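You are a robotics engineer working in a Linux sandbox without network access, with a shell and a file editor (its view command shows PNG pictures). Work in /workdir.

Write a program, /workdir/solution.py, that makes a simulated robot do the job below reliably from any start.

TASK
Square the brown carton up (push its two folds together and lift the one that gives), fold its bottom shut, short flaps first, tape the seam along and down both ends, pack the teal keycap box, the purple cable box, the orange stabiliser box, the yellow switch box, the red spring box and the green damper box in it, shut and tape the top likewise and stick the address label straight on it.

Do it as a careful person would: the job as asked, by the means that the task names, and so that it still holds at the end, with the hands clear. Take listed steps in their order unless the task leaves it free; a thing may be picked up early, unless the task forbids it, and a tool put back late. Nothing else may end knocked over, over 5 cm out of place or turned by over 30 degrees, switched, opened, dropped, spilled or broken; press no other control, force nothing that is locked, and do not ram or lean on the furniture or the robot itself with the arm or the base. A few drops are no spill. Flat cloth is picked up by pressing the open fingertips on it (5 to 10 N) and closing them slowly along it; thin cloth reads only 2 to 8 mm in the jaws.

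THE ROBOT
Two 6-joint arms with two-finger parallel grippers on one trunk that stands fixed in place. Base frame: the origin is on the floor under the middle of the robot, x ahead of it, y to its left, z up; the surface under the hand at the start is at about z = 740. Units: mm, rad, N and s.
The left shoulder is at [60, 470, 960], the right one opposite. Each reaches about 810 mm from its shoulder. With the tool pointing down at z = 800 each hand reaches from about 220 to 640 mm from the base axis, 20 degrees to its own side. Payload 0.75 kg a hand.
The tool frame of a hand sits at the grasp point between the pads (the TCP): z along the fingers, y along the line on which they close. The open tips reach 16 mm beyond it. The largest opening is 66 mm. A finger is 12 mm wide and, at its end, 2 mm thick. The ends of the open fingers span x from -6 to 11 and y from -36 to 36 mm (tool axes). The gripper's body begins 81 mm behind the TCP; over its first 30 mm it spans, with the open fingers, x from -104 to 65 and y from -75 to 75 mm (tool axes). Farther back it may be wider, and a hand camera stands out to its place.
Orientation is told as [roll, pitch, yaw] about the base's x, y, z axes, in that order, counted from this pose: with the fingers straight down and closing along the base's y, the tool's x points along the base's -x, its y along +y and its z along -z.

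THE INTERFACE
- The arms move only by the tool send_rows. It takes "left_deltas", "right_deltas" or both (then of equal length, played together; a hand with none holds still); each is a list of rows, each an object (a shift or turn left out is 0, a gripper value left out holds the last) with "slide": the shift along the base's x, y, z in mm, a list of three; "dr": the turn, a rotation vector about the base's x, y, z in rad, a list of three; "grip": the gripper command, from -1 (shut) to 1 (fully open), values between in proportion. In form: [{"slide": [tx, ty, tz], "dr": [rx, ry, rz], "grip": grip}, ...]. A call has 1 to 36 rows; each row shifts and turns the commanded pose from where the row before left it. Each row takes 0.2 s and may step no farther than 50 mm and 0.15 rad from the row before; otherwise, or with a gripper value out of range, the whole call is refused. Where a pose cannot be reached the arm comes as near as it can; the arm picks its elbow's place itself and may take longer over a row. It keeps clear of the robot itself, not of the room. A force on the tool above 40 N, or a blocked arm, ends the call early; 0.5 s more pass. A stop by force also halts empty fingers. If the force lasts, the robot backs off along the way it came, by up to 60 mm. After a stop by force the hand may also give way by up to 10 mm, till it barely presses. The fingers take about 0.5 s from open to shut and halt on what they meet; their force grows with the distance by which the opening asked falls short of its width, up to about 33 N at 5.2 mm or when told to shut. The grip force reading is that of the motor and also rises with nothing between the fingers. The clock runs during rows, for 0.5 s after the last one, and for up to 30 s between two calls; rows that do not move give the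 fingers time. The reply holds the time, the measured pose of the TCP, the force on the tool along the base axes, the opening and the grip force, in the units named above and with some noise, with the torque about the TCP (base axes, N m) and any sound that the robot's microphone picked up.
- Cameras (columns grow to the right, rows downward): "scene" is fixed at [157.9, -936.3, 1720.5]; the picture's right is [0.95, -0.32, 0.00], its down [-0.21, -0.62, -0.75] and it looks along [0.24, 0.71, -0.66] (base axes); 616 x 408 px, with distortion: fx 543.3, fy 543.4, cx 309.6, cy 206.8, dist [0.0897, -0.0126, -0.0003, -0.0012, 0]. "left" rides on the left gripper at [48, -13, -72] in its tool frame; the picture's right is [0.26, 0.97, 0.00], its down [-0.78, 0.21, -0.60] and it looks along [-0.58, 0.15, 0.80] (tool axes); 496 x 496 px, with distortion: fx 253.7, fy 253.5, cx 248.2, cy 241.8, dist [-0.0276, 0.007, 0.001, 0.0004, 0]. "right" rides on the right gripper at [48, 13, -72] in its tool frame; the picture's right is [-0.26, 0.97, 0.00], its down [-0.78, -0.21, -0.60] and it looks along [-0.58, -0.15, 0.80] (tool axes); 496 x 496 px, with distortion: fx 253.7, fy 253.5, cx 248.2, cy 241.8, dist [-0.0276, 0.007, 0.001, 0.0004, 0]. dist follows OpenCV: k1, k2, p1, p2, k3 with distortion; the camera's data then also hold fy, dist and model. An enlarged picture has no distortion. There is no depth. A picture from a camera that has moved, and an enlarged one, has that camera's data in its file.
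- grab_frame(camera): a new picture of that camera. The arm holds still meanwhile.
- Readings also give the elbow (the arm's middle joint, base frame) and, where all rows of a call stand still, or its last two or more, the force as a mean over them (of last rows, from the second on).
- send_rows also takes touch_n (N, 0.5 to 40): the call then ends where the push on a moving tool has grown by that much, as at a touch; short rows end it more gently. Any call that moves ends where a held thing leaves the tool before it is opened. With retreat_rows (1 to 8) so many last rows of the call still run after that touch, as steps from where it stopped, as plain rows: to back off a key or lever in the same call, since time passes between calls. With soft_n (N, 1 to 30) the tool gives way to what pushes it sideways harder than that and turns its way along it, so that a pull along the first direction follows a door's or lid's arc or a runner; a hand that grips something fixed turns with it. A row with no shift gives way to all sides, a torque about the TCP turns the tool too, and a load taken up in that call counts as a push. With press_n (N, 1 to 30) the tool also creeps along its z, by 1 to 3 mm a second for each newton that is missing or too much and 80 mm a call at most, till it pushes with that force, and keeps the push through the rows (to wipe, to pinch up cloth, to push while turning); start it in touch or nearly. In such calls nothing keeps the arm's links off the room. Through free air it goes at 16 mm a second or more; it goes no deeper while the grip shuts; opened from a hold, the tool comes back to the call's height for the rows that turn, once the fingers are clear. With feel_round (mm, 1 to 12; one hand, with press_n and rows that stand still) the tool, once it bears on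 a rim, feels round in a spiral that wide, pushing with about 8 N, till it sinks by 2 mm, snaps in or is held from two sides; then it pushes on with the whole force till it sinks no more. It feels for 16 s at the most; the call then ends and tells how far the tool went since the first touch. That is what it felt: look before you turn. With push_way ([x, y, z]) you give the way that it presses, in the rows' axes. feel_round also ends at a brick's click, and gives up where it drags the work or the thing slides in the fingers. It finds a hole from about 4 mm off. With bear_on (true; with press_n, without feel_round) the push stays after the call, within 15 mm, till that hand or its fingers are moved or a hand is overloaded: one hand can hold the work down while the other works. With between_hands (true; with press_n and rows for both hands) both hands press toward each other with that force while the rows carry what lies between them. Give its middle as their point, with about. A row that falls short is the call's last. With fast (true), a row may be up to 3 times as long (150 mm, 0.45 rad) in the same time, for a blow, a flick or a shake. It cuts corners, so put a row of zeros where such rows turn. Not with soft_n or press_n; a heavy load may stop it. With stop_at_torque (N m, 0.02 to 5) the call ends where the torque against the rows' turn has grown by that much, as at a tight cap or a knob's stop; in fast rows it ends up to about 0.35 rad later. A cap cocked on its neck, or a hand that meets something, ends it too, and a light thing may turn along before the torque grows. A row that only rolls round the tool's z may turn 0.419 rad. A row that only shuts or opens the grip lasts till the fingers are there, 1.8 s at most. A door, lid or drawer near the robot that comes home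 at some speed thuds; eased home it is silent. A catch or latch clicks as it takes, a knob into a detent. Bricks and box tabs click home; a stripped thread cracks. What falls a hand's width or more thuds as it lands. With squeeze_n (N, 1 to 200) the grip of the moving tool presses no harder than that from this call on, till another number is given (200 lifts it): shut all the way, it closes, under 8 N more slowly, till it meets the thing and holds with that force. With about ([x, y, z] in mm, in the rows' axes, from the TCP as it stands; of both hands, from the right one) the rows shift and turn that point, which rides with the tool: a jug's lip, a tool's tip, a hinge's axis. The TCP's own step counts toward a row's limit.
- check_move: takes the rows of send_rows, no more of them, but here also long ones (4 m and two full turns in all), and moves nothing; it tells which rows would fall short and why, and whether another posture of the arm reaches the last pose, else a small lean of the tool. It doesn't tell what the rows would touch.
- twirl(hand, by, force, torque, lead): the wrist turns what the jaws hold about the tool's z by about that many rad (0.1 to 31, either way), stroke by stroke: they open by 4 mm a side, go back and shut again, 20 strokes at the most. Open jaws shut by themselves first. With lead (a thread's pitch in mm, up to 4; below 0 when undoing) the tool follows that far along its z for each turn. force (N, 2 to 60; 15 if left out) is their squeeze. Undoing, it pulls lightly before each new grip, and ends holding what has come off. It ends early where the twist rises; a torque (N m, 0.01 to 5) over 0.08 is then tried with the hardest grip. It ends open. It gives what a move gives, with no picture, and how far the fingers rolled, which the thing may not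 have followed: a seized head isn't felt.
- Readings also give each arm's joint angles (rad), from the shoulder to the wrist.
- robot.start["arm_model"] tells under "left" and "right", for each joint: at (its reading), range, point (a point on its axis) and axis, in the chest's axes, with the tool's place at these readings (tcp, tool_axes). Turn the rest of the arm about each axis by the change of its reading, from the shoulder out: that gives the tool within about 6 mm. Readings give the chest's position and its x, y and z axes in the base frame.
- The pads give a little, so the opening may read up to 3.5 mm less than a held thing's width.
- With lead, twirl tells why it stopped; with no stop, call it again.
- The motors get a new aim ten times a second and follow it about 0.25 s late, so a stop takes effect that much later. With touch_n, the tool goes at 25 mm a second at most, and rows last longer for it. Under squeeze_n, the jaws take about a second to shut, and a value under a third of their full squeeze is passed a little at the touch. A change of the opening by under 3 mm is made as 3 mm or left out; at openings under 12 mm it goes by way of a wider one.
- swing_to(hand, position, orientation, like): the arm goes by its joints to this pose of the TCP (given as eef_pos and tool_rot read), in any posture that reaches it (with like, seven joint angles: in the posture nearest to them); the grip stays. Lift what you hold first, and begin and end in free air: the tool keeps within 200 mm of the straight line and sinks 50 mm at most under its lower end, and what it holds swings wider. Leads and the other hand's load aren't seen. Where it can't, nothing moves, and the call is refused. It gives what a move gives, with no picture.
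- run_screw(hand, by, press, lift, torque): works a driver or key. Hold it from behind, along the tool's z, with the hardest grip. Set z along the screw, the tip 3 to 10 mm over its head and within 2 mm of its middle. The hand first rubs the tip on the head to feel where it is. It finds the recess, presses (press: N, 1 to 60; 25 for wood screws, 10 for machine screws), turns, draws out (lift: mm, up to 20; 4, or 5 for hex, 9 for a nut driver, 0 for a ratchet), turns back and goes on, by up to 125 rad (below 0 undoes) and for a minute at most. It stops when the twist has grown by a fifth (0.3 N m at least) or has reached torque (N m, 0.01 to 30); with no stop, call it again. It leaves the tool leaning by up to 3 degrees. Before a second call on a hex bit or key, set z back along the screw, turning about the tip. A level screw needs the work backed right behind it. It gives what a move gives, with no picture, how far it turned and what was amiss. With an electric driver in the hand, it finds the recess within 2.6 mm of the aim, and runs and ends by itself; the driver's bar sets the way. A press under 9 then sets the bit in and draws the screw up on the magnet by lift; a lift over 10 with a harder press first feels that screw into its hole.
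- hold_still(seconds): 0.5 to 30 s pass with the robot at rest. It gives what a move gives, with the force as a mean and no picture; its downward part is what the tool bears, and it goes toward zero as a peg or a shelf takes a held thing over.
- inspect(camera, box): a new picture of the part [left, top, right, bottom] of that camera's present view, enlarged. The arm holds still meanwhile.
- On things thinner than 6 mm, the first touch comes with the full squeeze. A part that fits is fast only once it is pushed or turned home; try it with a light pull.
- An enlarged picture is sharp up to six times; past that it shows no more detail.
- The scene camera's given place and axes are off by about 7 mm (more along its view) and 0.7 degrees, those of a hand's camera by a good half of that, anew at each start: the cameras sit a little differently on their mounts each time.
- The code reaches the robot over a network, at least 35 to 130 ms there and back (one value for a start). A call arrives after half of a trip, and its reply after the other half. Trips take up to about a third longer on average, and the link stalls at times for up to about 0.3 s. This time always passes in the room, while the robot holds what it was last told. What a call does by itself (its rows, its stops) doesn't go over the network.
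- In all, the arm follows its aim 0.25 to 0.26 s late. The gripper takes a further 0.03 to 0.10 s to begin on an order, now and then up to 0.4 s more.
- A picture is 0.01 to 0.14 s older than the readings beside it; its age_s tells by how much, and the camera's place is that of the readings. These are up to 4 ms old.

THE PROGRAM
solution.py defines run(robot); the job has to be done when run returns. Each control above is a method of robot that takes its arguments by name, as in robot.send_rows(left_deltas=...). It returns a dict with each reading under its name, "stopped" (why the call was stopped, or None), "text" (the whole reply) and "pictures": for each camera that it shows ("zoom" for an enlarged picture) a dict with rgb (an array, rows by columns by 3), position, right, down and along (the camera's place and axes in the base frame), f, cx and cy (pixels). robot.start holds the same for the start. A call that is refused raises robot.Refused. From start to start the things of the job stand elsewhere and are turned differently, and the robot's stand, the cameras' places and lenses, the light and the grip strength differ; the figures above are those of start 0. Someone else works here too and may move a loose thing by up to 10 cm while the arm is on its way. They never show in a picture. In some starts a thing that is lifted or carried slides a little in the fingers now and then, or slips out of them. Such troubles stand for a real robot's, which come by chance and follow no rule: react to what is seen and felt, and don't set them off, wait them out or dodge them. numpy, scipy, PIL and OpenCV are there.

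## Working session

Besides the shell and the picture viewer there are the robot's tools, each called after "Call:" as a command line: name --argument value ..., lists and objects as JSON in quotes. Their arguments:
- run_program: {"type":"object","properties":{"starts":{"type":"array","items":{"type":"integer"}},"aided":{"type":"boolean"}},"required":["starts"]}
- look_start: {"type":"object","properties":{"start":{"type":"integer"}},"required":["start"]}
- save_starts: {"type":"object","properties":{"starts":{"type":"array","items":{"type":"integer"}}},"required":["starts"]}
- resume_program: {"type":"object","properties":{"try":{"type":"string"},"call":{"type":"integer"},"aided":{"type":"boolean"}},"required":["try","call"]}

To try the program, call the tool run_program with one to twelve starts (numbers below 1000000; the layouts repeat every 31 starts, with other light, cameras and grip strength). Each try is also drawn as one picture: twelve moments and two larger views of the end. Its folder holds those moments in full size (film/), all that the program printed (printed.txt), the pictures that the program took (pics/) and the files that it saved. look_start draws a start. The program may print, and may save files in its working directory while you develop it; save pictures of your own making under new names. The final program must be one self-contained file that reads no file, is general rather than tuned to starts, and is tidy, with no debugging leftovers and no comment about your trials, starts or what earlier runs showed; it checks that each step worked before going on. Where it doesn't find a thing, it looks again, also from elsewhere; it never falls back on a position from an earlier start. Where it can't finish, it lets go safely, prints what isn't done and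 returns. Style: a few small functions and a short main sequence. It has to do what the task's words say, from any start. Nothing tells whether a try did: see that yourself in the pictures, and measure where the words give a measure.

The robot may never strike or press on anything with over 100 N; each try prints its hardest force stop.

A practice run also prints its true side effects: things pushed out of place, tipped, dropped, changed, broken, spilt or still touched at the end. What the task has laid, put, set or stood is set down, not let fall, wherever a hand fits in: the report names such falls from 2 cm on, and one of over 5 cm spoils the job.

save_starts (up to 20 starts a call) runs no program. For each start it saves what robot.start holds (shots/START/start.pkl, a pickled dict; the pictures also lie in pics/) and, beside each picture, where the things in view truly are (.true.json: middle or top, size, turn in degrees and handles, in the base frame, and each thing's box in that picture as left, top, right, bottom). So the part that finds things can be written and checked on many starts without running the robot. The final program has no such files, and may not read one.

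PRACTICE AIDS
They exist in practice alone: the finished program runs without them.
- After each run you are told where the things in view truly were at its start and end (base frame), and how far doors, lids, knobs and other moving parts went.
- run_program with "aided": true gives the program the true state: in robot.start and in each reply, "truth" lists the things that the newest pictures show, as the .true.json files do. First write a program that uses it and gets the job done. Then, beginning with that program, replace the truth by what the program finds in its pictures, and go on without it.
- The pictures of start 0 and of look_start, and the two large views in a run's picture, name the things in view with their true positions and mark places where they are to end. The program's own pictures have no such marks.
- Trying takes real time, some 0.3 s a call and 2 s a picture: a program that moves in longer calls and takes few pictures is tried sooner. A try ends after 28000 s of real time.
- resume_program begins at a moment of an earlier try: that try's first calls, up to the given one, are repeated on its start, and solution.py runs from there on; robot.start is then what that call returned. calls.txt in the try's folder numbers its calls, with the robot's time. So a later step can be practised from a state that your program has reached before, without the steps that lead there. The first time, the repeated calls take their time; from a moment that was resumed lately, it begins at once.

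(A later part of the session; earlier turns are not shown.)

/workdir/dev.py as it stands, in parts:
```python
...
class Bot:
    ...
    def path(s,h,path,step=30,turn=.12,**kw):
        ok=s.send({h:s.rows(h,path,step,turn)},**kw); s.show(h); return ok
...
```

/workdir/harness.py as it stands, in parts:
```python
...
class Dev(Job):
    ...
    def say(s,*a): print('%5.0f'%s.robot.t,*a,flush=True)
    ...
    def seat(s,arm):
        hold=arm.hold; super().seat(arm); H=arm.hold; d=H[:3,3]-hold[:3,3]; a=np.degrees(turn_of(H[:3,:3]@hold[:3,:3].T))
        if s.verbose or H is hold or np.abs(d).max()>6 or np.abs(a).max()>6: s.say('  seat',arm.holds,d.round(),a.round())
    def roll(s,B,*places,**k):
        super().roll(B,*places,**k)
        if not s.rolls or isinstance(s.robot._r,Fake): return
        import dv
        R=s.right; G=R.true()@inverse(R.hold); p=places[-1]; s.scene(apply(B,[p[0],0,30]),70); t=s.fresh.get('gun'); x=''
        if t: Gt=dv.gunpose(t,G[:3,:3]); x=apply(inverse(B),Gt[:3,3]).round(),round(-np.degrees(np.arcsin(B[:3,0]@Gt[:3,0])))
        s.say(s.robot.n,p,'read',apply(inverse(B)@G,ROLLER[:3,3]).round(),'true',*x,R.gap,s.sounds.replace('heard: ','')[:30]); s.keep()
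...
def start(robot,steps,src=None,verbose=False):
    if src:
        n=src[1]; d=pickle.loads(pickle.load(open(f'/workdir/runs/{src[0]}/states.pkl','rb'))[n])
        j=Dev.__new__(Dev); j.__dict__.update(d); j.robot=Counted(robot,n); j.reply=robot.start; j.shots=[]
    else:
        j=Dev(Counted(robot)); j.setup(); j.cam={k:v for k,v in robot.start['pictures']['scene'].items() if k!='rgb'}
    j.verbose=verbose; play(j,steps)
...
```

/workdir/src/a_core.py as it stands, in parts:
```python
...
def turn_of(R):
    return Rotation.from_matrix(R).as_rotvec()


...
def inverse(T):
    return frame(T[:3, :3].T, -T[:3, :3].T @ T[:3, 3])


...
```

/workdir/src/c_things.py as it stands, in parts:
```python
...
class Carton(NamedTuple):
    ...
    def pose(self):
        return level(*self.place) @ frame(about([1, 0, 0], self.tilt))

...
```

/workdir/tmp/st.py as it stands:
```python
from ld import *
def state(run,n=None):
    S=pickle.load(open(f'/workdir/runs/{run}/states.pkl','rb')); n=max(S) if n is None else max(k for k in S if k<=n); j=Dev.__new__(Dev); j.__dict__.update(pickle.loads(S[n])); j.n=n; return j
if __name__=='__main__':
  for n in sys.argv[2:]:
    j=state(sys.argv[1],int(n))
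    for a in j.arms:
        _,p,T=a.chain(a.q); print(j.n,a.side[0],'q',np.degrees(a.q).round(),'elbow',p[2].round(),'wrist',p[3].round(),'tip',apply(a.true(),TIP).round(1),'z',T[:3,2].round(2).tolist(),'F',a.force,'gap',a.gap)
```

```bash
cd /workdir && cat src/b_see.py; for s in 4 6 7; do echo ---- $s; grep -v "^ *[0-9]* == " runs/098_start$s/printed.txt | cut -c1-190 | tail -n 45 | head -n 40; done
```

```text
from a_core import *


# ---------------------------------------------------------------- pictures

class View:
    """A picture of a hand's camera, the place of that camera and the colours as they would be in white light."""

    def __init__(self, picture, arm):
        self.rgb, self.arm, self.q, self.told = picture["rgb"].astype(np.float32), arm, arm.q, camera_frame(picture)
        self.focal, self.middle = vec(picture["f"], picture.get("fy", picture["f"])), vec(picture["cx"], picture["cy"])
        self.dist = np.array(picture.get("dist", np.zeros(5)), float)
        light = self.rgb[::4, ::4].reshape(-1, 3) + 1
        light = light[light.min(axis=1) >= np.percentile(light.min(axis=1), 75)]
        self.white = np.median(light, axis=0)
        self.balance()
        self.place()

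    def balance(self):
        white = self.white if self.arm.white is None else self.arm.white
        self.hsv = cv2.cvtColor((self.rgb * (white[1] / self.white[1] / white)).astype(np.float32), cv2.COLOR_RGB2HSV)
        self.dark = (self.hsv[..., 2] < 0.12) | ((self.hsv[..., 2] < 0.36) & (self.hsv[..., 1] < 0.3))

    def place(self):
        """Correct the camera's told place by what is known of the arm's errors."""
        self.pose = self.arm.true(self.q) @ inverse(self.arm.forward(self.q)) @ self.told @ self.arm.mount
        return self.pose

    def project(self, points):
        x = apply(inverse(self.pose), points)
        u = x[..., :2] / np.maximum(x[..., 2:], 1)
        k1, k2, p1, p2, _ = self.dist
        a, b, r2 = *np.clip(np.moveaxis(u, -1, 0), -2, 2), np.minimum((u ** 2).sum(axis=-1), 3)
        bent = np.stack([2 * p1 * a * b + p2 * (r2 + 2 * a * a), p1 * (r2 + 2 * b * b) + 2 * p2 * a * b], axis=-1)
        return (u * (1 + k1 * r2 + k2 * r2 ** 2)[..., None] + bent) * self.focal + self.middle

    def rays(self, pixels):
        """Unit directions in the camera's own axes."""
        u = cv2.undistortPoints(((np.asarray(pixels, float) - self.middle) / self.focal).reshape(-1, 1, 2), np.eye(3), self.dist)
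        rays = np.c_[u.reshape(-1, 2), np.ones(len(u))]
        return rays / np.linalg.norm(rays, axis=1, keepdims=True)

    def mask(self, colours):
        """Where any of the named colours shows."""
        h, s, v = np.moveaxis(self.hsv, -1, 0)
        return np.any([(np.abs((h - hue + 180) % 360 - 180) <= width) & (s >= low) & (s <= high) & (v > least)
                       for hue, width, low, high, least in map(COLOURS.get, colours.split())], axis=0).astype(np.float32)


COLOURS = {"teal": (176, 28, 0.26, 1, 0.13), "purple": (270, 30, 0.3, 1, 0.13), "orange": (22, 6, 0.62, 1, 0.2),          # hue, its width,
           "yellow": (48, 9, 0.6, 1, 0.2), "red": (3, 11, 0.5, 1, 0.15), "green": (111, 28, 0.35, 1, 0.13),          # saturation from and to,
           "card": (31, 7, 0.33, 0.8, 0.12), "blue": (213, 16, 0.35, 1, 0.13), "white": (0, 180, 0, 0.22, 0.5),          # least brightness
           "tape": (30, 6, 0.7, 1, 0.2), "cool": (205, 150, 0, 1, 0)}


def sample(image, pixels):
    """Values of an image at these pixels; not a number outside it."""
    flat = np.clip(pixels, -9, 9999).reshape(-1, 2).astype(np.float32)
    padded = np.resize(flat, (len(flat) // 1024 + 1, 1024, 2))
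    values = cv2.remap(image.astype(np.float32, copy=False), padded, None, cv2.INTER_LINEAR, borderValue=(np.nan,) * 3)
    return values.reshape(-1, *image.shape[2:])[:len(flat)].reshape(pixels.shape[:-1] + image.shape[2:])


def solve(residuals, x, scale, prior, origin=0):
    """One robust Gauss-Newton step. prior tells how far each number is expected to lie from origin."""
    r = residuals(x)
    weight = 1 / (1 + (r / scale) ** 2) / scale
    J = np.array([(residuals(x + step) - r) * 100 * weight for step in np.diag(prior) / 100]).T
    return x - prior * np.linalg.solve(J.T @ J + np.eye(len(x)), J.T @ (r * weight) + (x - origin) / prior)


def matches(views):
    """Features that two views share: the numbers of the views and the two rays."""
    found, rows, sift = [], [], cv2.SIFT_create(1200, contrastThreshold=0.02, enable_precise_upscale=True)
    for view in views:
        grey = cv2.cvtColor(np.sqrt(view.rgb * 255), cv2.COLOR_RGB2GRAY).astype(np.uint8)
        points, marks = sift.detectAndCompute(grey, 1 - cv2.dilate(view.dark.astype(np.uint8) & (cv2.blur(grey, (9, 9)) < 110), np.ones((7, 7))))
        found.append(None if len(points) < 9 else (view.rays([p.pt for p in points]), np.sqrt(marks / marks.sum(axis=1, keepdims=True))))
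    for i, j in combinations([k for k, f in enumerate(found) if f], 2):
        unlike = 1 - found[i][1] @ found[j][1].T
        best, (first, second) = unlike.argmin(axis=1), np.partition(unlike, 1, axis=1)[:, :2].T
        good = (first < 0.6 * second) & (unlike.argmin(axis=0)[best] == np.arange(len(best)))
        rows.append(np.c_[np.tile([i, j], (good.sum(), 1)), found[i][0][good], found[j][0][best[good]]])
    rows = np.concatenate(rows)
    return rows[:, 0].astype(int), rows[:, 1].astype(int), rows[:, 2:5], rows[:, 5:]


def calibrate(arms, views):
    """Find the errors of both arms and their cameras that make rays to shared features meet. Tells how many then do."""
    i, j, first, second = matches(views)

    def misses(x):
        for arm, part in zip(arms, x.reshape(2, 3, 6)):
            arm.offsets, arm.mount = part[0], nudge(part[1])
            arm.base = frame(p=arm.shoulder) @ nudge(part[2]) @ frame(p=-arm.shoulder)
        poses = np.array([view.place() for view in views])
        a, b = np.einsum("nij,nj->ni", poses[i, :3, :3], first), np.einsum("nij,nj->ni", poses[j, :3, :3], second)
        across_a, across_b = (np.cross(poses[j, :3, 3] - poses[i, :3, 3], ray) for ray in (a, b))
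        return views[0].focal[0] * (across_a * b).sum(axis=1) / np.sqrt((across_a ** 2 + across_b ** 2).sum(axis=1) + 1)

    prior = np.tile([0.01, 0.01, 0.015, 0.04, 0.04, 0.04, 0.005, 0.005, 0.005, 3, 3, 8, 0.002, 0.002, 0.001, 5, 5, 3], 2)
    x = np.zeros(36)
    for scale in (40, 20, 10, 5, 3, 2, 1.2, 0.8, 0.8, 0.8):
        x = solve(misses, x, scale, prior)
    return (np.abs(misses(x)) < 0.7).sum()


# ---------------------------------------------------------------- shapes: lists of blocks, each a frame and its half sizes

EDGES = np.array([np.roll([0, a, b], k) for k in range(3) for a in (-1, 1) for b in (-1, 1)], float)          # their middles


def block(T, low, high):
    return T @ frame(p=(vec(*low) + high) / 2), np.abs(vec(*high) - low) / 2


def disc(T, radius, low, high):
    a, b = radius * np.cos(np.pi / 20), radius * np.sin(np.pi / 20)
    return [block(T @ level(0, 0, 0, yaw), (-a, -b, low), (a, b, high)) for yaw in range(0, 180, 18)]


def placed(T, blocks):
    return [(T @ F, half) for F, half in blocks]


def corners(blocks):
    return np.concatenate([apply(T, half * list(product((-1, 1), repeat=3))) for T, half in blocks])


def stacked(blocks):
    return np.array([T for T, _ in blocks]), np.array([half for _, half in blocks])


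def local(blocks, points):
    """The points in the axes of each block."""
    frames, _ = stacked(blocks)
    return (points - frames[:, None, :3, 3]) @ frames[:, :3, :3]


def on_blocks(blocks, which, where):
    frames, halves = stacked(blocks)
    return np.einsum("nij,nj->ni", frames[which, :3, :3], halves[which] * where) + frames[which, :3, 3]


def distance(blocks, points):
    """How far each point lies outside the shape."""
    beyond = np.abs(local(blocks, points)) - stacked(blocks)[1][:, None]
    return (np.linalg.norm(np.maximum(beyond, 0), axis=2) + np.minimum(beyond.max(axis=2), 0)).min(axis=0)


def meets(blocks, eye, points):
    """How far along the rays from eye through the points they first meet the shape, in lengths of that way."""
    origin, halves = local(blocks, eye[None]), stacked(blocks)[1][:, None]
    way = local(blocks, points) - origin + 1e-9
    enter, leave = ((-halves * np.sign(way) - origin) / way).max(axis=2), ((halves * np.sign(way) - origin) / way).min(axis=2)
    return np.where((enter < leave) & (leave > 0), enter, np.inf).min(axis=0)


def outline(blocks, view):
    """Points on the shape's outline in a view: their blocks, their places on these, and the way outward for one pixel."""
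    eye, rows = view.pose[:3, 3], []
    for number, (T, half) in enumerate(blocks):
        facing = (EDGES * apply(inverse(T), eye) > half).sum(axis=1)
        for middle in EDGES[facing == 1]:
            along = (middle == 0) * 1.0
            n = min(40, int(half @ along * view.focal[0] / np.linalg.norm(apply(T, middle * half) - eye) / 2.5))
            rows += [np.r_[number, middle + t * along, T[:3, :3] @ along, T[:3, :3] @ middle] for t in (2 * np.arange(n) + 1) / max(n, 1) - 1]
    rows = np.reshape(rows, (-1, 10))
    which, where = rows[:, 0].astype(int), rows[:, 1:4]
    points = on_blocks(blocks, which, where)
    depth, out = (points - eye) @ view.pose[:3, 2], np.cross(points - eye, rows[:, 4:7])
    out *= (np.sign((out * rows[:, 7:]).sum(axis=1)) / np.linalg.norm(out, axis=1) * depth / view.focal[0])[:, None]
    keep = (depth > 40) & np.isinf(meets(blocks, eye, points + 1.2 * out)) & np.isinf(meets(blocks, eye, points + 4 * out))
    keep &= np.isfinite(sample(view.dark, view.project(points)))
    return which[keep], where[keep], out[keep]


def borders(view, mask, points, out, reach, on_dark):
    """Where the border of a colour lies near these points: pixels, outward normals, which were found and which are in plain view."""
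    pixels = view.project(points)
    normals = view.project(points + out) - pixels
    normals /= np.linalg.norm(normals, axis=1, keepdims=True) + 1e-9
    steps = np.arange(-reach - 2.5, reach + 2.6, 0.5)
    lines = pixels[:, None] + steps[:, None] * normals[:, None]
    rgb, inside, dark = sample(view.rgb, lines), sample(mask, lines), sample(view.dark, lines) * (not on_dark)
    contrast = np.linalg.norm(rgb[:, 6:-4] - rgb[:, 4:-6], axis=2)
    score = np.nan_to_num(np.sqrt(contrast) * (contrast > 7) * inside[:, :-10] * (1 - 0.8 * inside[:, 10:]) * (1 - dark[:, 10:]))
    best, rows = np.clip((score / (1 + (steps[5:-5] / reach) ** 2)).argmax(axis=1), 1, score.shape[1] - 2), np.arange(len(score))
    before, peak, after = (contrast[rows, best + k] for k in (-1, 0, 1))
    shift = steps[5 + best] + np.clip(np.nan_to_num((before - after) / np.minimum(before - 2 * peak + after, -1e-6)), -2, 2) / 4
    return pixels + shift[:, None] * normals, normals, score[rows, best] > 1, dark[:, len(steps) // 2 + np.array([-5, 5])].max(axis=1) < 0.5


def fit(shape, colour, views, x, prior, reaches=(10, 6, 3, 2)):
    """Fit the outline of shape(x) to a colour in the views. Gives x, the share of the outline that agrees, and its length."""
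    masks = [cv2.morphologyEx(view.mask(colour), cv2.MORPH_CLOSE, np.ones((3, 3))) for view in views]
    origin = x = np.asarray(x, float)
    for reach in reaches:
        blocks, seen, plain = shape(x), [], 0
        for view, mask in zip(views, masks):
            which, where, out = outline(blocks, view)
            if len(which):
                pixels, normals, found, clear = borders(view, mask, on_blocks(blocks, which, where), out, reach, colour in ("white", "cool"))
                seen.append((view, which[found], where[found], pixels[found], normals[found]))
                plain += (clear | found).sum()

        def misses(x):
            blocks = shape(x)
            return np.concatenate([[]] + [((view.project(on_blocks(blocks, which, where)) - pixels) * normals).sum(axis=1)
                                          for view, which, where, pixels, normals in seen])

        for _ in range(3):
            x = solve(misses, x, max(1.2, reach / 2), np.asarray(prior, float), origin)
    agree = (np.abs(misses(x)) < 1.3).sum()
    return x, agree / max(plain, 1), agree


def seek(blocks, colour, views, reach, turning):
    """The level shift and turn, of up to reach mm and turning degrees, that best lays the shape's outline on a colour."""
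    middle, step = stacked(blocks)[0][:, :3, 3].mean(axis=0), max(reach / 10, 4)
    shifts = np.array([[x, y, 0] for x in np.arange(-reach, reach + 1, step) for y in np.arange(-reach, reach + 1, step)])
    yaws = np.linspace(-turning, turning, 2 * int(turning / 7) + 1)
    score = np.zeros((len(yaws), len(shifts)))
    for view in views:
        which, where, out = (a[::3] for a in outline(blocks, view))
        if len(which):
            mask = cv2.GaussianBlur(view.mask(colour) + 0.4 * view.dark, (0, 0), 2)
            for side in (-1, 1):
                points = on_blocks(blocks, which, where) - middle + side * step * out / np.linalg.norm(out, axis=1, keepdims=True)
                for k, yaw in enumerate(yaws):
                    values = sample(mask, view.project(apply(level(*middle, yaw), points) + shifts[:, None]))
                    score[k] -= side * np.nan_to_num(values, nan=0.4).sum(axis=1)
    k, n = np.unravel_index(score.argmax(), score.shape)
    return level(*(middle + shifts[n]), yaws[k]) @ frame(p=-middle)


# ---------------------------------------------------------------- the table from above

CELL = 4.0
PLAN = np.stack(np.meshgrid(np.arange(160, 861, CELL), np.arange(-760, 761, CELL), indexing="ij"), axis=-1)


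def cells(z):
    return np.dstack([PLAN, np.full(PLAN.shape[:2], z)])


def around(point, radius):
    return np.linalg.norm(PLAN - point[:2], axis=2) < radius


def plan(views, colour, z):
    """For each cell of the plan, the share of the views that show this colour there at height z. Dark may be a finger."""
    shown, seen = np.zeros(PLAN.shape[:2]), np.full(PLAN.shape[:2], 0.3)
    for view in views:
        pixels, way = view.project(cells(z)), view.pose[:3, 3] - cells(z)
        weight = np.nan_to_num(1 - 0.8 * sample(view.dark, pixels)) * np.maximum(way[..., 2] / np.linalg.norm(way, axis=2), 0) ** 2
        shown, seen = shown + weight * np.nan_to_num(sample(view.mask(colour), pixels)), seen + weight
    return (shown / seen).astype(np.float32)


def footprint(blocks, yaw):
    """A patch of cells round a shape that is turned by yaw: how far each lies outside it, seen from above."""
    n = int(max(np.linalg.norm(T[:2, 3]) + np.hypot(*half[:2]) for T, half in blocks) / CELL) + 6
    patch = np.stack(np.meshgrid(*[np.arange(-n, n + 1) * CELL] * 2, 0, indexing="ij"), axis=-1).reshape(-1, 3)
    return distance([(level(0, 0, -T[2, 3], yaw) @ T, half) for T, half in blocks], patch).reshape(2 * n + 1, -1)


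def best_place(image, blocks, allowed, yaws):
    """Where on a plan a shape is filled best and its surroundings least: x, y and yaw."""
    found = []
    for yaw in yaws:
        beyond = footprint(blocks, yaw)
        inner, ring = beyond < 0, (beyond > 3) & (beyond < 16)
        score = cv2.filter2D(image, -1, inner / inner.sum() - 1.5 * ring / ring.sum(), borderType=cv2.BORDER_CONSTANT) + 3 * allowed
        found.append((score.max(), *PLAN.reshape(-1, 2)[score.argmax()], yaw))
    return max(found)[1:]


def table_top(views):
    """The cells of the plan that the white table covers."""
    white = ((plan(views, "white", TABLE) > 0.45) & (PLAN[..., 0] < 660)).astype(np.uint8)
    _, labels, sizes, _ = cv2.connectedComponentsWithStats(cv2.morphologyEx(white, cv2.MORPH_OPEN, np.ones((3, 3))))
    pieces = np.isin(labels, 1 + np.flatnonzero(sizes[1:, 4] > 600))
    return cv2.fillConvexPoly(np.zeros_like(white), cv2.convexHull(cv2.findNonZero(pieces.astype(np.uint8))), 1) > 0
---- 4
[319.0, 117.0, 742.0]
layout 4
  112   carton [391. 131. 826. -90.] skew 2 [-0. -0. -0.  0.] [0.88, 0.22] | err [ 5.75 -0.54  2.92] [-0.19  0.05 -0.4 ] skew 2 fb0
  123   feel right 1.2
  151   carton [391. 129. 825. -89.] skew 18 [-0. -0. -0.  0.] [0.83, 0.3, 0.48] | err [ 5.47 -0.28  1.65] [-0.19  0.23 -0.29] skew 18 fb0
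  192   carton [396.  55. 826. -89.] skew 91 [-0. -0. -0.  0.] [0.78, 0.29, 0.25, 0.23] | err [ 5.02 -1.06  1.81] [-0.09 -0.03 -0.38] skew 90 
  219   carton [388.  22. 871. -91.] skew 88 [-0.  1.  0.  0.] [0.9, 0.24] | err [ 6.33 -0.62  1.76] [ 0.    0.   -0.34] skew 88 bb0 fb0
  255   carton [388.  25. 871. -91.] skew 88 [ 0. 92.  1. 92.] [0.87, 0.78, 0.8, 0.69] | err [6.46 1.08 2.41] [ 0.07 -0.02 -0.48] skew 88 bb0 fb0 lb88 rb88
  282   carton [385. -20. 870. -22.] skew 88 [ 0. 92. -1. 92.] [0.81, 0.0] | err [6.98 0.42 1.49] [ 0.04 -0.07 -0.2 ] skew 88 fb0 ft1 lb88 rb88
  316   carton [385. -20. 871. -22.] skew 88 [53. 92. 65. 92.] [0.88, 0.66, 0.71, 0.5] | err [7.25 0.67 1.78] [ 0.07 -0.09 -0.51] skew 88 bb52 fb52 ft1 lb88 rb88
  336   carton [385. -21. 871. -22.] skew 88 [53. 92. 54. 92.] [0.89] | err [7.33 0.23 1.81] [ 0.19 -0.08 -0.47] skew 88 bb52 fb52 ft1 lb88 rb88
  398    >> 151 heard: snap
  407   carton [388. -21. 869. -21.] skew 89 [90. 92. 90. 92.] [0.76] | err [ 8.13 -2.05  0.38] [ 0.03 -0.02  0.15] skew 88 bb90 fb90 lb90 rb90
  472   carton [365.  38. 791. -15.] skew 92 [ 0.  0. -1.  0.] [0.79, 0.27] | err [6.19 0.14 0.96] [ 0.    0.05 -0.5 ] skew 88 bb90 bt0 fb90 ft0 lb89
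  508   carton [363.  40. 792. -14.] skew 92 [-58.   1. -54.   0.] [0.78, 0.64, 0.57, 0.4] | err [6.19 0.93 2.24] [ 0.07 -0.06 -0.07] skew 88 bt-55 fb90 ft-58 rb89
  524   carton [364.  41. 791. -15.] skew 92 [-58.  -1. -51.  -0.] [0.89] | err [6.83 1.87 0.82] [-0.11  0.05 -0.23] skew 87 bb90 bt-55 ft-58
  561   carton [368.  47. 790. -12.] skew 92 [-58.  -1. -50.  -0.] [0.91] | err [ 6.76  2.01 -0.  ] [ 0.   -0.01 -0.05] skew 88 bt-55 ft-57
  620   carton [369.  47. 790. -12.] skew 92 [-58.  -1. -48.  -1.] [0.89] | err [ 7.12  2.46 -0.31] [ 0.02 -0.03 -0.06] skew 88 bt-55 ft-57
  650   carton [369.  47. 790. -12.] skew 92 [-58.  -1. -48.  -0.] [0.93]
  683   carton [369.  47. 790. -12.] skew 92 [-58.  -2. -49.  -0.] [0.89] | err [ 7.21  1.92 -0.35] [ 0.02  0.05 -0.08] skew 88 bt-55 ft-57
  716   carton [369.  47. 789. -12.] skew 92 [-57.  -2. -48.  -1.] [0.91] | err [ 7.14  2.2  -0.64] [ 0.02  0.05 -0.07] skew 88 bt-55 ft-57
  733   carton [368.  46. 792. -12.] skew 92 [-58.  -0. -54.   0.] [0.76] | err [5.91 0.96 1.6 ] [ 0.01 -0.11  0.11] skew 88 bt-55 ft-57 rb89
  816   carton [372.  43. 791. -15.] skew 92 [49. 92. 51. 92.] [0.93, 0.77, 0.74, 0.49] | err [6.18 0.55 0.99] [-0.02 -0.01 -0.48] skew 88 bb90 bt50 fb90 ft48 lt88 rt88
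  836   carton [373.  42. 791. -15.] skew 92 [48. 92. 54. 92.] [0.91] | err [ 7.06 -0.07  0.62] [ 0.01 -0.03 -0.04] skew 88 bt50 ft48 lt88 rt88
  856    >> 333 stopped in row 5 (right hand): the force on the tool passed its limit at 40 N (the readings are from after the stop); the commande
  856 MISHAP at call 333 roll:393 < start_tape:399 < tape:429
Mishap: stopped in row 5 (right hand): the force on the tool passed its limit at 40 N (the readings are from after the stop)
  870    >> 337 heard: snap
  870    >> 337 stopped in row 4 (right hand): the force on the tool passed its limit at 40 N (the readings are from after the stop); the commande
  870 MISHAP at call 337 put:176 < put_back:191 < let_go:208 < recover:252
Mishap: stopped in row 4 (right hand): the force on the tool passed its limit at 40 N (the readings are from after the stop)
  894   carton [364.  45. 791. -17.] skew 93 [48. 92. 51. 92.] [0.92] | err [ 6.04 -0.42  1.02] [-0.    0.02 -0.37] skew 87 bb90 bt50 fb90 ft47 lt88 rt88
  911   carton [365.  44. 790. -17.] skew 93 [48. 92. 51. 92.] [0.94] | err [ 6.98 -1.38  0.51] [ 0.   -0.01 -0.15] skew 87 bt50 ft47 lt88 rt88
  972    >> 376 heard: rip, snap, rip
  973    >> 377 heard: snap
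  984   carton [371.  43. 792. -17.] skew 93 [90. 92. 90. 92.] [0.82] | err [ 8.11 -2.08  1.73] [-0.1   0.03 -0.4 ] skew 88 bb90 bt90 ft90 lt90 rt90
 1033    >> 400 right hand out of reach, approached as far as the arm can: row 16 (row 16: the arm can't take that pose from this posture; short b
 1092 END
---- 6
  673   carton [377.  47. 790. -14.] skew 92 [-55.  -0. -52.  -1.] [0.9] | err [-3.67 -0.57  0.1 ] [0.03 0.03 0.05] skew 87 bt-55 ft-53
  701   carton [378.  48. 790. -14.] skew 92 [-55.  -2. -52.  -1.] [0.87] | err [-3.   -0.86  0.06] [-0.08  0.02 -0.02] skew 88 bb90 bt-55 ft-53 rb89
  730   carton [378.  48. 790. -14.] skew 92 [-55.  -2. -51.  -1.] [0.91]
  747   carton [378.  48. 791. -14.] skew 92 [-55.  -1. -55.  -0.] [0.86] | err [-3.57 -0.75  1.39] [ 0.01 -0.1   0.07] skew 88 bt-55 ft-53 lt-1 rb89
  829   carton [375.  41. 791. -15.] skew 91 [51. 92. 52. 92.] [0.89, 0.75, 0.68, 0.47] | err [-4.17 -2.13  0.75] [ 0.   -0.   -0.05] skew 89 bb90 bt51 fb90 ft50 lt88 rt88
  848   seat gun [2. 1. 1.] [ 1. -7. -0.]
  849   carton [373.  42. 791. -15.] skew 91 [51. 92. 55. 92.] [0.85] | err [-5.68 -1.21  1.12] [ 0.02 -0.02  0.06] skew 89 bt51 ft50 lt88 rt88
  869    >> 348 stopped in row 4 (right hand): the force on the tool passed its limit at 40 N (the readings are from after the stop); the commande
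  869 MISHAP at call 348 roll:393 < start_tape:399 < tape:429
Mishap: stopped in row 4 (right hand): the force on the tool passed its limit at 40 N (the readings are from after the stop)
  873    >> 350 stopped in row 6 (right hand): the force on the tool passed its limit at 40 N (the readings are from after the stop); the commande
  882    >> 352 heard: snap
  882    >> 352 stopped in row 4 (right hand): the force on the tool passed its limit at 40 N (the readings are from after the stop); the commande
  882 MISHAP at call 352 put:176 < put_back:191 < let_go:208 < recover:252
Mishap: stopped in row 4 (right hand): the force on the tool passed its limit at 40 N (the readings are from after the stop)
  907   carton [365.  45. 790. -17.] skew 91 [51. 92. 51. 92.] [0.93] | err [-3.86 -1.43  0.27] [ 0.12 -0.11  0.04] skew 89 bt51 fb90 ft50 lt88 rb89 rt88
  922   seat gun [2. 1. 2.] [ 1. -7. -0.]
  924   carton [365.  45. 790. -17.] skew 91 [50. 92. 52. 92.] [0.87] | err [-3.71 -1.63  0.13] [ 0.04  0.02 -0.09] skew 89 bt51 ft50 lt88 rt88
  944    >> 382 stopped in row 3 (right hand): the force on the tool passed its limit at 40 N (the readings are from after the stop); the commande
  944 MISHAP at call 382 roll:393 < start_tape:399 < tape:429
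Mishap: stopped in row 3 (right hand): the force on the tool passed its limit at 40 N (the readings are from after the stop)
  963    >> 386 heard: snap
  978   carton [358.  48. 790. -19.] skew 91 [52. 92. 51. 92.] [0.9] | err [-4.08 -1.09  0.47] [ 0.1  -0.15  0.04] skew 89 bt51 fb90 ft51 lt88 rb89 rt88
  995   carton [358.  48. 790. -19.] skew 91 [52. 92. 52. 92.] [0.83] | err [-4.09 -1.37  0.32] [ 0.02 -0.03 -0.04] skew 89 bt51 ft51 lt88 rt88
 1016    >> 413 stopped in row 8 (right hand): the force on the tool passed its limit at 40 N (the readings are from after the stop); the commande
 1016 MISHAP at call 413 roll:393 < start_tape:399 < tape:429
Mishap: stopped in row 8 (right hand): the force on the tool passed its limit at 40 N (the readings are from after the stop)
 1031    >> 417 heard: snap
 1031    >> 417 stopped in row 6 (right hand): the force on the tool passed its limit at 40 N (the readings are from after the stop); the commande
 1031 MISHAP at call 417 put:176 < put_back:191 < let_go:208 < recover:252
Mishap: stopped in row 6 (right hand): the force on the tool passed its limit at 40 N (the readings are from after the stop)
 1056   carton [345.  53. 790. -21.] skew 91 [52. 92. 51. 92.] [0.92] | err [-4.09 -1.56  0.05] [ 0.05 -0.12 -0.16] skew 89 bt51 fb90 ft51 lt88 rb89 rt88
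 1088   carton [369.  38. 790. -15.] skew 91 [52. 92. 52. 92.] [0.93, 0.93] | err [-3.6  -1.92  0.28] [ 0.08 -0.02 -0.15] skew 89 bt51 fb90 ft51 lb89 lt88 rb89 rt88
 1108   carton [369.  38. 790. -15.] skew 91 [51. 92. 52. 92.] [0.86] | err [-3.95 -1.98  0.3 ] [ 0.01 -0.01 -0.19] skew 89 bt51 ft51 lt88 rt88
 1128    >> 456 stopped in row 3 (right hand): the force on the tool passed its limit at 40 N (the readings are from after the stop); the commande
 1128 MISHAP at call 456 roll:393 < start_tape:399 < tape:429
Mishap: stopped in row 3 (right hand): the force on the tool passed its limit at 40 N (the readings are from after the stop)
 1134    >> 458 stopped in row 11 (right hand): the force on the tool passed its limit at 40 N (the readings are from after the stop); the command
 1142    >> 460 heard: snap
 1142    >> 460 stopped in row 3 (right hand): the force on the tool passed its limit at 40 N (the readings are from after the stop); the commande
---- 7
  255   carton [388.  23. 871. -90.] skew 88 [-0. 92. -1. 92.] [0.93, 0.83, 0.84, 0.74] | err [0.03 4.34 1.84] [ 0.07 -0.01  0.58] skew 88 bb0 fb0 lb89 rb88
  283   carton [384. -21. 871. -22.] skew 88 [ 1. 92. -1. 92.] [0.78, 0.0] | err [0.1  2.97 2.  ] [-0.01 -0.07  0.47] skew 88 bb0 fb0 lb89 rb88
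  316   carton [384. -21. 871. -22.] skew 88 [52. 92. 53. 92.] [0.83, 0.59, 0.68, 0.42] | err [1.01 3.93 2.22] [ 0.12 -0.06  0.19] skew 88 bb52 fb52 ft1 lb89 rb88
  335   seat gun [0. 0. 0.] [0. 0. 0.]
  336   carton [384. -21. 871. -22.] skew 88 [51. 92. 53. 92.] [0.93] | err [0.21 3.51 2.03] [0.09 0.11 0.52] skew 88 bb52 lb89
  373 MISHAP at call 145 start_tape:402 < tape:429
Mishap: the tape does not take
  392   seat gun [0. 0. 0.] [0. 0. 0.]
  408   carton [349.   7. 870. -17.] skew 90 [59. 92. 54. 92.] [0.38, 0.77] | err [4.64 1.13 1.36] [ 0.01 -0.01  0.33] skew 88 bb53 fb53 lb89 rb89
  442   carton [382. -20. 870. -23.] skew 88 [52. 92. 53. 92.] [0.82, 0.41] | err [0.25 3.06 1.49] [ 0.11 -0.05  0.32] skew 88 bb53 fb53 ft0 lb89 rb88
  461   seat gun [-10.  -1.   5.] [-1.  0. -1.]
  462   carton [382. -20. 870. -22.] skew 88 [53. 92. 53. 92.] [0.83] | err [-0.43  2.56  0.88] [0.11 0.11 0.61] skew 88 bb53 lb89
  500 MISHAP at call 189 start_tape:402 < tape:429
Mishap: the tape does not take
  518   seat gun [0. 0. 0.] [0. 0. 0.]
  535   carton [346.  10. 870. -18.] skew 89 [55. 92. 53. 92.] [0.34, 0.75] | err [1.88 1.94 1.37] [-0.01  0.    0.37] skew 88 bb53 fb53 lb89 rb89
  569   carton [385. -22. 870. -22.] skew 88 [52. 92. 53. 92.] [0.84, 0.4] | err [0.45 3.34 1.33] [ 0.1  -0.03  0.3 ] skew 88 bb53 fb53 ft0 lb89 rb88
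  590   carton [385. -22. 870. -22.] skew 88 [52. 92. 54. 92.] [0.86] | err [-0.51  2.77  0.96] [0.11 0.08 0.77] skew 88 bb53 lb89 rb88
  652    >> 239 heard: snap
  661   carton [392. -25. 870. -21.] skew 90 [90. 92. 90. 92.] [0.73] | err [ 7.08 -0.26  1.13] [-0.17  0.05  0.87] skew 87 bb90 bt1 fb90 lb90 rb90
  727   carton [373.  36. 791. -15.] skew 92 [ 0.  0.  0. -1.] [0.83, 0.19] | err [0.21 2.69 0.93] [-0.02 -0.05  0.41] skew 88 bb90 bt0 fb90 ft0 rb89
  764   carton [373.  36. 793. -14.] skew 92 [-56.   1. -57.  -1.] [0.8, 0.61, 0.52, 0.37] | err [-0.08  3.49  3.22] [ 0.07 -0.08  0.55] skew 88 bt-56 fb90 ft-56 rb89
  780   carton [374.  38. 792. -15.] skew 93 [-58.   0. -54.  -1.] [0.84] | err [1.34 5.01 1.85] [ 0.04 -0.01 -0.05] skew 88 bt-56 ft-56
  812   carton [377.  43. 791. -13.] skew 93 [-56.  -1. -52.  -0.] [0.87] | err [-0.4   4.81  0.68] [ 0.02 -0.01  0.51] skew 87 bt-56 ft-56
  873   carton [379.  43. 791. -14.] skew 93 [-58.  -0. -53.  -2.] [0.84] | err [2.58 5.64 1.13] [-0.06 -0.   -0.31] skew 88 ft-56
  902   carton [385.  41. 791. -14.] skew 93 [-59.  -0. -54.   0.] [0.85] | err [1.9  6.24 0.69] [-0.29  0.28  0.11] skew 87 ft-56
  942   carton [385.  41. 791. -14.] skew 93 [-58.  -2. -54.   0.] [0.84] | err [1.63 5.56 1.47] [ 0.01 -0.02 -0.16] skew 88 bt-56 ft-56 lt-1
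  981   carton [385.  41. 791. -13.] skew 93 [-58.  -2. -53.  -0.] [0.81]
  999   carton [383.  39. 793. -13.] skew 92 [-56.  -1. -56.  -0.] [0.78] | err [0.08 3.8  2.74] [ 0.   -0.12  0.47] skew 88 bt-56 ft-56 lt-1 rb89
 1080   carton [382.  35. 791. -15.] skew 92 [50. 92. 52. 92.] [0.84, 0.67, 0.66, 0.42] | err [-0.05  2.99  1.27] [-0.   -0.01  0.32] skew 88 bb90 bt50 fb90 ft49 lt88 rt88
 1099   carton [382.  35. 792. -15.] skew 92 [49. 92. 54. 92.] [0.96] | err [0.17 3.79 1.97] [-0.01  0.05  0.75] skew 88 bt50 ft49 rt88
 1118    >> 425 stopped in row 5 (right hand): the force on the tool passed its limit at 40 N (the readings are from after the stop); the commande
 1118 MISHAP at call 425 roll:393 < start_tape:399 < tape:429
Mishap: stopped in row 5 (right hand): the force on the tool passed its limit at 40 N (the readings are from after the stop)
 1132    >> 429 heard: snap
 1132    >> 429 stopped in row 3 (right hand): the force on the tool passed its limit at 40 N (the readings are from after the stop); the commande
 1132 MISHAP at call 429 put:176 < put_back:191 < let_go:208 < recover:252
Mishap: stopped in row 3 (right hand): the force on the tool passed its limit at 40 N (the readings are from after the stop)
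 1156   carton [371.  38. 791. -18.] skew 93 [50. 92. 51. 92.] [0.85] | err [-0.07  2.8   1.17] [-0.01 -0.06  0.25] skew 88 bt50 ft49 lt88 rb89 rt88
 1174   carton [371.  39. 792. -18.] skew 93 [50. 92. 50. 92.] [0.85] | err [0.39 3.4  1.97] [0.02 0.03 0.53] skew 88 bt50 ft49 rt88
```

```bash
cd /workdir && diff -r old/src_092 src | grep -v pycache | cut -c1-220 | head -250; ls runs | tail -20
```

```text
diff -r old/src_092/a_core.py src/a_core.py
321c321,322
<                 rows[arm][0]["grip"] = grip
---
>                 if grip is not None:
>                     rows[arm][0]["grip"] = grip
338c339
<     def together(self, ways, step=15.0, free=False):
---
>     def together(self, ways, step=15.0, free=False, grips=None):
346c347
<         self.play({arm: path[1:] for arm, path in paths.items()}, free=free)
---
>         self.play({arm: path[1:] for arm, path in paths.items()}, grips, free)
348,349c349,350
<     def go(self, arm, *poses, step=15.0, free=False):
<         self.together({arm: poses}, step, free)
---
>     def go(self, arm, *poses, step=15.0, free=False, grip=None):
>         self.together({arm: poses}, step, free, {arm: grip})
392c393
<                 self.play({arm: self.way(arm, q)}, None if grip is None else {arm: grip}, free=True)
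---
>                 self.play({arm: self.way(arm, q)}, {arm: grip}, free=True)
diff -r old/src_092/b_see.py src/b_see.py
43,44c43,44
<     def mask(self, colour):
<         hue, width, low, high, least = COLOURS[colour]
---
>     def mask(self, colours):
>         """Where any of the named colours shows."""
46c46,47
<         return ((np.abs((h - hue + 180) % 360 - 180) <= width) & (s >= low) & (s <= high) & (v > least)).astype(np.float32)
---
>         return np.any([(np.abs((h - hue + 180) % 360 - 180) <= width) & (s >= low) & (s <= high) & (v > least)
>                        for hue, width, low, high, least in map(COLOURS.get, colours.split())], axis=0).astype(np.float32)
52c53
<            "cool": (205, 150, 0, 1, 0)}
---
>            "tape": (30, 6, 0.7, 1, 0.2), "cool": (205, 150, 0, 1, 0)}
264c265
<     return distance([(T, half + 999 * UP) for T, half in placed(level(0, 0, 0, yaw), blocks)], patch).reshape(2 * n + 1, -1)
---
>     return distance([(level(0, 0, -T[2, 3], yaw) @ T, half) for T, half in blocks], patch).reshape(2 * n + 1, -1)
diff -r old/src_092/c_things.py src/c_things.py
9a10
> ON_EDGE = frame(about([0, 1, 0], -7) @ about([1, 0, 0], 90))          # the gun standing on its roller and the end of its handle
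43a45,55
> def locate_tipped_gun(view, allowed):
>     """The pose of the tape gun if it stands on its edge rather than lies flat. The handle gives the place, the roll the rest."""
>     blocks, fits = HANDLE + disc(ROLL, 54, -21, 27), []
>     x, y, yaw = best_place(plan([view], "blue", TABLE + 27), [(HERE, vec(66, 14, 11))], allowed, range(0, 180, 6))
>     for way, (rest, middle) in product((yaw, yaw + 180), ((HERE, (87, 17, 29)), (ON_EDGE, (87, 0, 46)))):
>         guess = [*apply(level(x, y, TABLE, way), middle), way]
>         fits.append((*fit(lambda p: placed(level(*p) @ rest, blocks), "blue tape", [view], guess, [10, 10, 1, 12], (14, 8, 4, 2)), rest))
>     p, share, length, rest = max(fits, key=lambda found: found[1] * found[2])
>     return level(*p) if rest is ON_EDGE and share > 0.5 and length > 35 else None
> 
> 
63a76,78
>     def contains(self, T):
>         return bool(self.under) and (np.abs(apply(inverse(self.pose()), T[:3, 3])[:2]) < [115, 80]).all()
> 
99a115,121
> 
> 
> def shows_tape(view, B):
>     """Whether the seam of the shut carton is redder than the card beside it all along."""
>     pixels = view.project(apply(B, [[[x, y, 51] for y in (-48, -9, 9, 48)] for x in range(-100, 101, 10)]))
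>     red, green, _ = np.moveaxis(sample(cv2.blur(view.rgb, (3, 3)), pixels[sample(view.dark, pixels).max(axis=1) < 0.5]) + 1, -1, 0)
>     return len(red) > 8 and np.mean(np.log(red / green) @ [-0.5, 0.5, 0.5, -0.5] > 0.15) > 0.7
diff -r old/src_092/d_ways.py src/d_ways.py
14c14
< def looks(arm, point, distance):
---
> def looks(arm, point, distance, steeper):
19c19
<             for R in (pointing(bearing + swing * arm.sign, steep, roll) for roll in (-90, 90))]
---
>             for R in (pointing(bearing + swing * arm.sign, steep + steeper, roll) for roll in (-90, 90))]
32,34c32,42
< def lowering(spot):
<     """The ways of a thing down on a spot, either way round."""
<     return [[shifted(spot @ level(0, 0, 0, yaw), lift * UP) for lift in (85, 22, 0)] for yaw in (0, 180)]
---
> def lowering(spot, yaws=(0, 180)):
>     """The ways of a thing down on a spot, turned by any of these angles."""
>     return [[shifted(spot @ level(0, 0, 0, yaw), lift * UP) for lift in (85, 22, 0)] for yaw in yaws]
> 
> 
> def righting(G, home, dip, roll):
>     """Take the tape gun that stands on its edge by the handle, and lean it over its place till it settles on its plate."""
>     def at(lean, lift):
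>         return shifted(G, (home - G)[:3, 3] * [1, 1, 0] * (lean > 0)) @ frame(about([1, 0, 0], -lean) @ pointing(0, dip, roll), (-55, 0, lift - 19))
> 
>     return [backed(at(0, 0), 90), at(0, 0), at(0, 70), at(55, 70), at(55, 24), backed(at(55, 24), 60), backed(at(30, 70), 80)]
121c129
<     way = [backed(first, 45), first, *[at(angle, 7, 4.5) for angle in np.linspace(start + 8, 78, 8)], at(90, 5, 6)]
---
>     way = [backed(first, 45), first, *[at(angle, 7, 4.5) for angle in np.linspace(start + 8, 78, 8)], at(90, 5, 13 if carton.under else 6)]
132c140,142
<     dip, way = 14 - 28 * over, [at(shifted(first, 18 * UP), 12)]
---
>     dip, turned = (14, 0) if over else (-14, 1)
>     way = [at(shifted(first, 50 * UP), dip, turned, 45, 0), at(first, dip, turned, 14, 0), at(first, dip, turned),
>            at(shifted(first, 18 * UP), 0.85 * dip, turned)]
135,136c145
<     way = [at(shifted(first, 50 * UP), 14, 0, 45, 0), at(first, 14, 0, 14, 0), at(first, 14), *way, at(shifted(last, 18 * UP), dip, over)]
<     return way, [at(last, dip, over, down=1), at(last, dip, over, 14, 0), at(shifted(last, 60 * UP), dip, over, 45, 0)]
---
>     return way + [at(shifted(last, 18 * UP), -14, 1)], [at(last, -14, 1, down=1), at(last, -14, 1, 14, 0), at(shifted(last, 60 * UP), -14, 1, 45, 0)]
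diff -r old/src_092/e_job.py src/e_job.py
28,29c28,30
<     def look(self, arm, point, distance=390):
<         poses = [T for T in looks(arm, point, distance) if any(abs(q[4]) > 0.5 and self.clearance(arm, q) > 30 for q in arm.postures(T))]
---
>     def look(self, arm, point, distance=390, steeper=0):
>         poses = [T for T in looks(arm, point, distance, steeper)
>                  if any(abs(q[4]) > 0.5 and self.clearance(arm, q) > 30 for q in arm.postures(T))]
74a76,96
>             tipped = locate_tipped_gun(views[-1], anywhere) if name == "gun" else None
>             if tipped is not None:
>                 self.lay_gun_flat(tipped)
>                 views = [self.look(self.right, tipped[:3, 3], 380)]
> 
>     def search_carton(self, name):
>         """Whether a lost box has fallen into the open carton."""
>         middle = self.carton.pose()[:3, 3]
>         pose = locate(name, [self.look(self.left, middle, 300, 28)], around(middle, 105), TABLE + 25)
>         if pose is not None and self.carton.contains(pose):
>             self.note(name, pose)
>         return name in self.obstacles
> 
>     def lay_gun_flat(self, pose):
>         """Right the tape gun after a fall has left it on its edge."""
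>         ways = [righting(pose, self.homes.get("gun", pose), dip, roll) for dip in (60, 80) for roll in (0, 180)]
>         way = ways[self.travel(self.right, *ways, grip=0.42)]
>         for poses, grip in ((way[1:2], -1), (way[2:5], 1)):
>             self.go(self.right, *poses, step=10)
>             self.grip(self.right, grip)
>         self.go(self.right, *way[5:], free=True)
127c149
<     def approach(self, arm, name, holds, far, near, grip=1):
---
>     def approach(self, arm, name, holds, far, near, opening):
130c152
<         hold = holds[self.travel(arm, *ways, grip=grip)]
---
>         hold = holds[self.travel(arm, *ways, grip=1)]
134c156
<         self.go(arm, self.at[name] @ hold, step=10)
---
>         self.go(arm, self.at[name] @ hold, step=10, grip=opening)
139,140c161,164
<         far, near, squeeze, least, most = (100, 50, 200, 17, 27) if name == "gun" else (60, 36, 20, 30, 50)
<         hold = self.approach(arm, name, holds, far, near)
---
>         far, near, opening, squeeze, least, most = (100, 50, 0.3, 200, 17, 27) if name == "gun" else (60, 36, 1, 20, 30, 62)
>         if self.carton.contains(self.at[name]):
>             far, opening = 150, 0.75
>         hold = self.approach(arm, name, holds, far, near, opening)
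142c166,168
<         require(least < self.grip(arm, -1, squeeze) < most, f"the fingers missed the {name} thing")
---
>         if not least < self.grip(arm, -1, squeeze) < most:
>             self.grip(arm, 1)
>             raise Failed(f"the fingers missed the {name} thing")
159c185
<         self.grip(arm, 0.6)
---
>         self.grip(arm, 0.2 if name == "gun" else 0.6)
165c191
<         self.put(arm, *(lowering(self.homes["gun"])[:1] if arm.holds == "gun" else lowering(self.at[arm.holds])))
---
>         self.put(arm, *(lowering(self.homes["gun"], (0, -10, 10)) if arm.holds == "gun" else lowering(self.at[arm.holds])))
168c194
<         """Draw the hands clear of whatever they touch, and put back what they hold."""
---
>         """Draw the hands clear of whatever they touch, and put back a box or the gun that they hold."""
170,172c196
<             if arm.holds not in LOADS or arm.gap < 17:
<                 if arm.holds or 0.8 < arm.gap < 40:
<                     self.grip(arm, arm.gap / 33 - 0.4)
---
>             if arm.holds in LOADS and arm.gap < 17:
174,176c198,203
<                 arm.anchor()
<                 if self.clearance(arm, arm.q) < 25:
<                     T = shifted(backed(arm.true(), 45), 5 * UP)
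---
>             if not arm.holds and 0.8 < arm.gap < 40:
>                 self.grip(arm, arm.gap / 33 - 0.4)
>             arm.anchor()
>             if self.clearance(arm, arm.q) < 25:
>                 T = shifted(backed(arm.true(), 45), 5 * UP)
>                 with suppress(Failed):
179c206,207
<             if arm.holds:
---
>             if arm.holds in LOADS:
>                 self.rest(self.arms[arm is self.left])
228c256,257
<                 self.search(name)
---
>                 if not (name in BOXES and self.carton.under and self.search_carton(name)):
>                     self.search(name)
386c415,416
<         if not self.carton.stands_at(place, 22, 9):
---
>         self.adopt(self.carton.folded(LONG, 50))
>         if not self.carton.stands_at(place, 22, 10):
395,396c425
<         self.outcomes = [self.carton.folded(LONG, 90)]
<         self.obstacles["carton"] = [self.outcomes[0].bulk()]
---
>         self.obstacles["carton"] = [self.carton.folded(LONG, 90).bulk()]
412c441,443
<         require(self.see_carton(left).flaps[LONG].min() > 80, "the tape does not hold the flaps down")
---
>         self.adopt(self.carton.folded(LONG, 90))
>         B = self.see_carton(left).pose()
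>         require(shows_tape(self.view(left), B), "the tape does not lie along the seam")
443,447c474,484
<         left, off, standing = self.left, SLOTS[name][4], self.obstacles["carton"]
<         if not any(self.grasps(left, name, self.at[name], LEANS[:1], off)):
<             self.carry(left, name, self.free_spots(name, standing, standing, LEANS[:1]))
<         _, holds = next(self.grasps(left, name, self.at[name], LEANS[:1], off), (None, None))
<         require(holds, f"the {name} box is out of reach")
---
>         left, (x, y, height, yaw, off), standing = self.left, SLOTS[name], self.obstacles["carton"]
>         if self.carton.contains(self.at[name]):
>             inside = inverse(self.carton.pose()) @ self.at[name]
>             if np.linalg.norm(inside[:3, 3] - [x, y, height - 25]) < 12 and abs(np.sin(np.radians(heading(inside[:3, 0]) - yaw))) < 0.2:
>                 return
>             holds = [min(box_grasps(0, 0, off), key=lambda H: np.abs(apply(inside @ H, [-20, 0, 0])[0]))]
>         else:
>             if not any(self.grasps(left, name, self.at[name], LEANS[:1], off)):
>                 self.carry(left, name, self.free_spots(name, standing, standing, LEANS[:1]))
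>             _, holds = next(self.grasps(left, name, self.at[name], LEANS[:1], off), (None, None))
>             require(holds, f"the {name} box is out of reach")
470c507
<         require(self.see_carton().flaps[LONG].min() > 25, "a long flap is not folded")
---
>         require(self.see_carton().flaps[LONG].min() > 38, "a long flap is not folded")
478d514
<         self.go(right, *[shifted(T, back * out + lift * UP) for back, lift in ((0, 15), (15, 45), (30, 120))], step=6, free=True)
479a516
>         self.go(right, *[shifted(T, back * out + lift * UP) for back, lift in ((0, 15), (15, 45), (30, 120))], step=6, free=True)
484c521,522
<         self.take_label()
091_start1
091_start11
091_start25
091_start8
092_start12
092_start15
092_start18
092_start20
092_start26
092_start5
093_start18
094_start18
095_start18
096_start18
097_start18
098_start2
098_start3
098_start4
098_start6
098_start7
```

```bash
cd /workdir && sed -n 318,340p runs/098_start4/calls.txt | cut -c1-260; ls runs/098_start4 runs/098_start4/pics | head -30
```

```text
318 825.7 s send_rows
319 825.8 s grab_frame
320 828.0 s send_rows
321 830.1 s send_rows
322 831.1 s send_rows
323 834.2 s send_rows
324 834.4 s grab_frame
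325 835.8 s send_rows
326 835.9 s grab_frame
327 840.8 s send_rows
328 842.1 s send_rows
329 845.3 s send_rows
330 850.2 s send_rows
331 850.4 s grab_frame
332 853.9 s send_rows
333 855.5 s send_rows
334 858.3 s send_rows
335 861.3 s send_rows
336 868.3 s send_rows
337 869.7 s send_rows
338 872.6 s send_rows
339 873.8 s send_rows
340 879.9 s send_rows
runs/098_start4:
calls.txt
film
film.png
pics
printed.txt
shots.pkl
solution.py
states.pkl

runs/098_start4/pics:
000_left.json
000_left.png
000_right.json
000_right.png
000_scene.json
000_scene.png
002_left.json
002_left.png
003_right.json
003_right.png
006_left.json
006_left.png
007_right.json
007_right.png
009_left.json
009_left.png
010_right.json
010_right.png
013_left.json
```

```bash
cd /workdir && cat > solution.py <<'E'
import sys; sys.path.insert(0,'/workdir')
from harness import *
def t(j):
    B=j.carton.pose(); j.rolls=True; R=j.right
    j.say('hold',(inverse(GUN_GRASP)@R.hold)[:3,3],np.degrees(turn_of((inverse(GUN_GRASP)@R.hold)[:3,:3])))
    j.seat(R)
    j.say('hold',(inverse(GUN_GRASP)@R.hold)[:3,3],np.degrees(turn_of((inverse(GUN_GRASP)@R.hold)[:3,:3])))
    j.roll(B,(160,40,15),step=12); j.roll(B,(150,5,5),step=12); j.roll(B,(138,0,5),step=12)
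    j.roll(B,(128,0,5),push=(-9,0),step=4)
    for z in (10,20,30,40): j.roll(B,(128,z,5+7*z/40),push=(-9,0),step=4)
def run(robot):
    start(robot,[t],src=('098_start4',330),verbose=True)
E
cd tmp && python3 st.py 098_start4 330 332 333; python3 st.py 098_start6 347;  python3 st.py 098_start7 424
```

```text
330 l q [ 76.  23. 113. -72.  43. -67.] elbow [ 103.  302. 1212.] wrist [153. 101. 995.] tip [305.6  61.5 844.2] z [0.72, -0.18, -0.68] F [ 2.6 -2.7  9.3] gap 65.6
330 r q [ 54.  29.  60. -15.  48. -19.] elbow [ 175. -311. 1195.] wrist [ 349.  -67. 1202.] tip [ 475.    25.5 1049.8] z [0.55, 0.44, -0.71] F [ -8.3 -12.8  -9.3] gap 21.8
332 l q [ 76.  23. 113. -72.  43. -67.] elbow [ 103.  302. 1212.] wrist [153. 101. 995.] tip [305.6  61.5 844.2] z [0.72, -0.18, -0.68] F [ 1.9 -2.8 10.4] gap 65.8
332 r q [ 42.  46.  44.  15.  59. -33.] elbow [ 250. -298. 1127.] wrist [ 472.  -96. 1130.] tip [529.5  13.3 956.1] z [0.23, 0.52, -0.82] F [23.  20.1 -2.8] gap 21.8
332 l q [ 76.  23. 113. -72.  43. -67.] elbow [ 103.  302. 1212.] wrist [153. 101. 995.] tip [305.6  61.5 844.2] z [0.72, -0.18, -0.68] F [ 1.9 -2.8 10.4] gap 65.8
332 r q [ 42.  46.  44.  15.  59. -33.] elbow [ 250. -298. 1127.] wrist [ 472.  -96. 1130.] tip [529.5  13.3 956.1] z [0.23, 0.52, -0.82] F [23.  20.1 -2.8] gap 21.8
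347 l q [ 76.  23. 113. -69.  39. -67.] elbow [ 101.  301. 1211.] wrist [150.  99. 995.] tip [303.7  58.  844.3] z [0.66, -0.23, -0.71] F [ 2.4 -1.6 10. ] gap 65.5
347 r q [ 40.  49.  34.  18.  65. -39.] elbow [ 263. -298. 1111.] wrist [ 491. -105. 1144.] tip [529.3   9.9 964.3] z [0.21, 0.55, -0.81] F [13.1 10.  -4.1] gap 21.6
424 l q [ 74.  24. 111. -67.  39. -65.] elbow [ 108.  299. 1209.] wrist [165.  96. 995.] tip [315.   54.4 844.7] z [0.66, -0.2, -0.73] F [ 1.9 -3.2 11.3] gap 65.8
424 r q [ 40.  46.  43.  17.  60. -45.] elbow [ 258. -305. 1125.] wrist [ 488. -113. 1128.] tip [536.1   2.3 953.9] z [0.22, 0.52, -0.82] F [20.1 16.7 -3. ] gap 21.7
```

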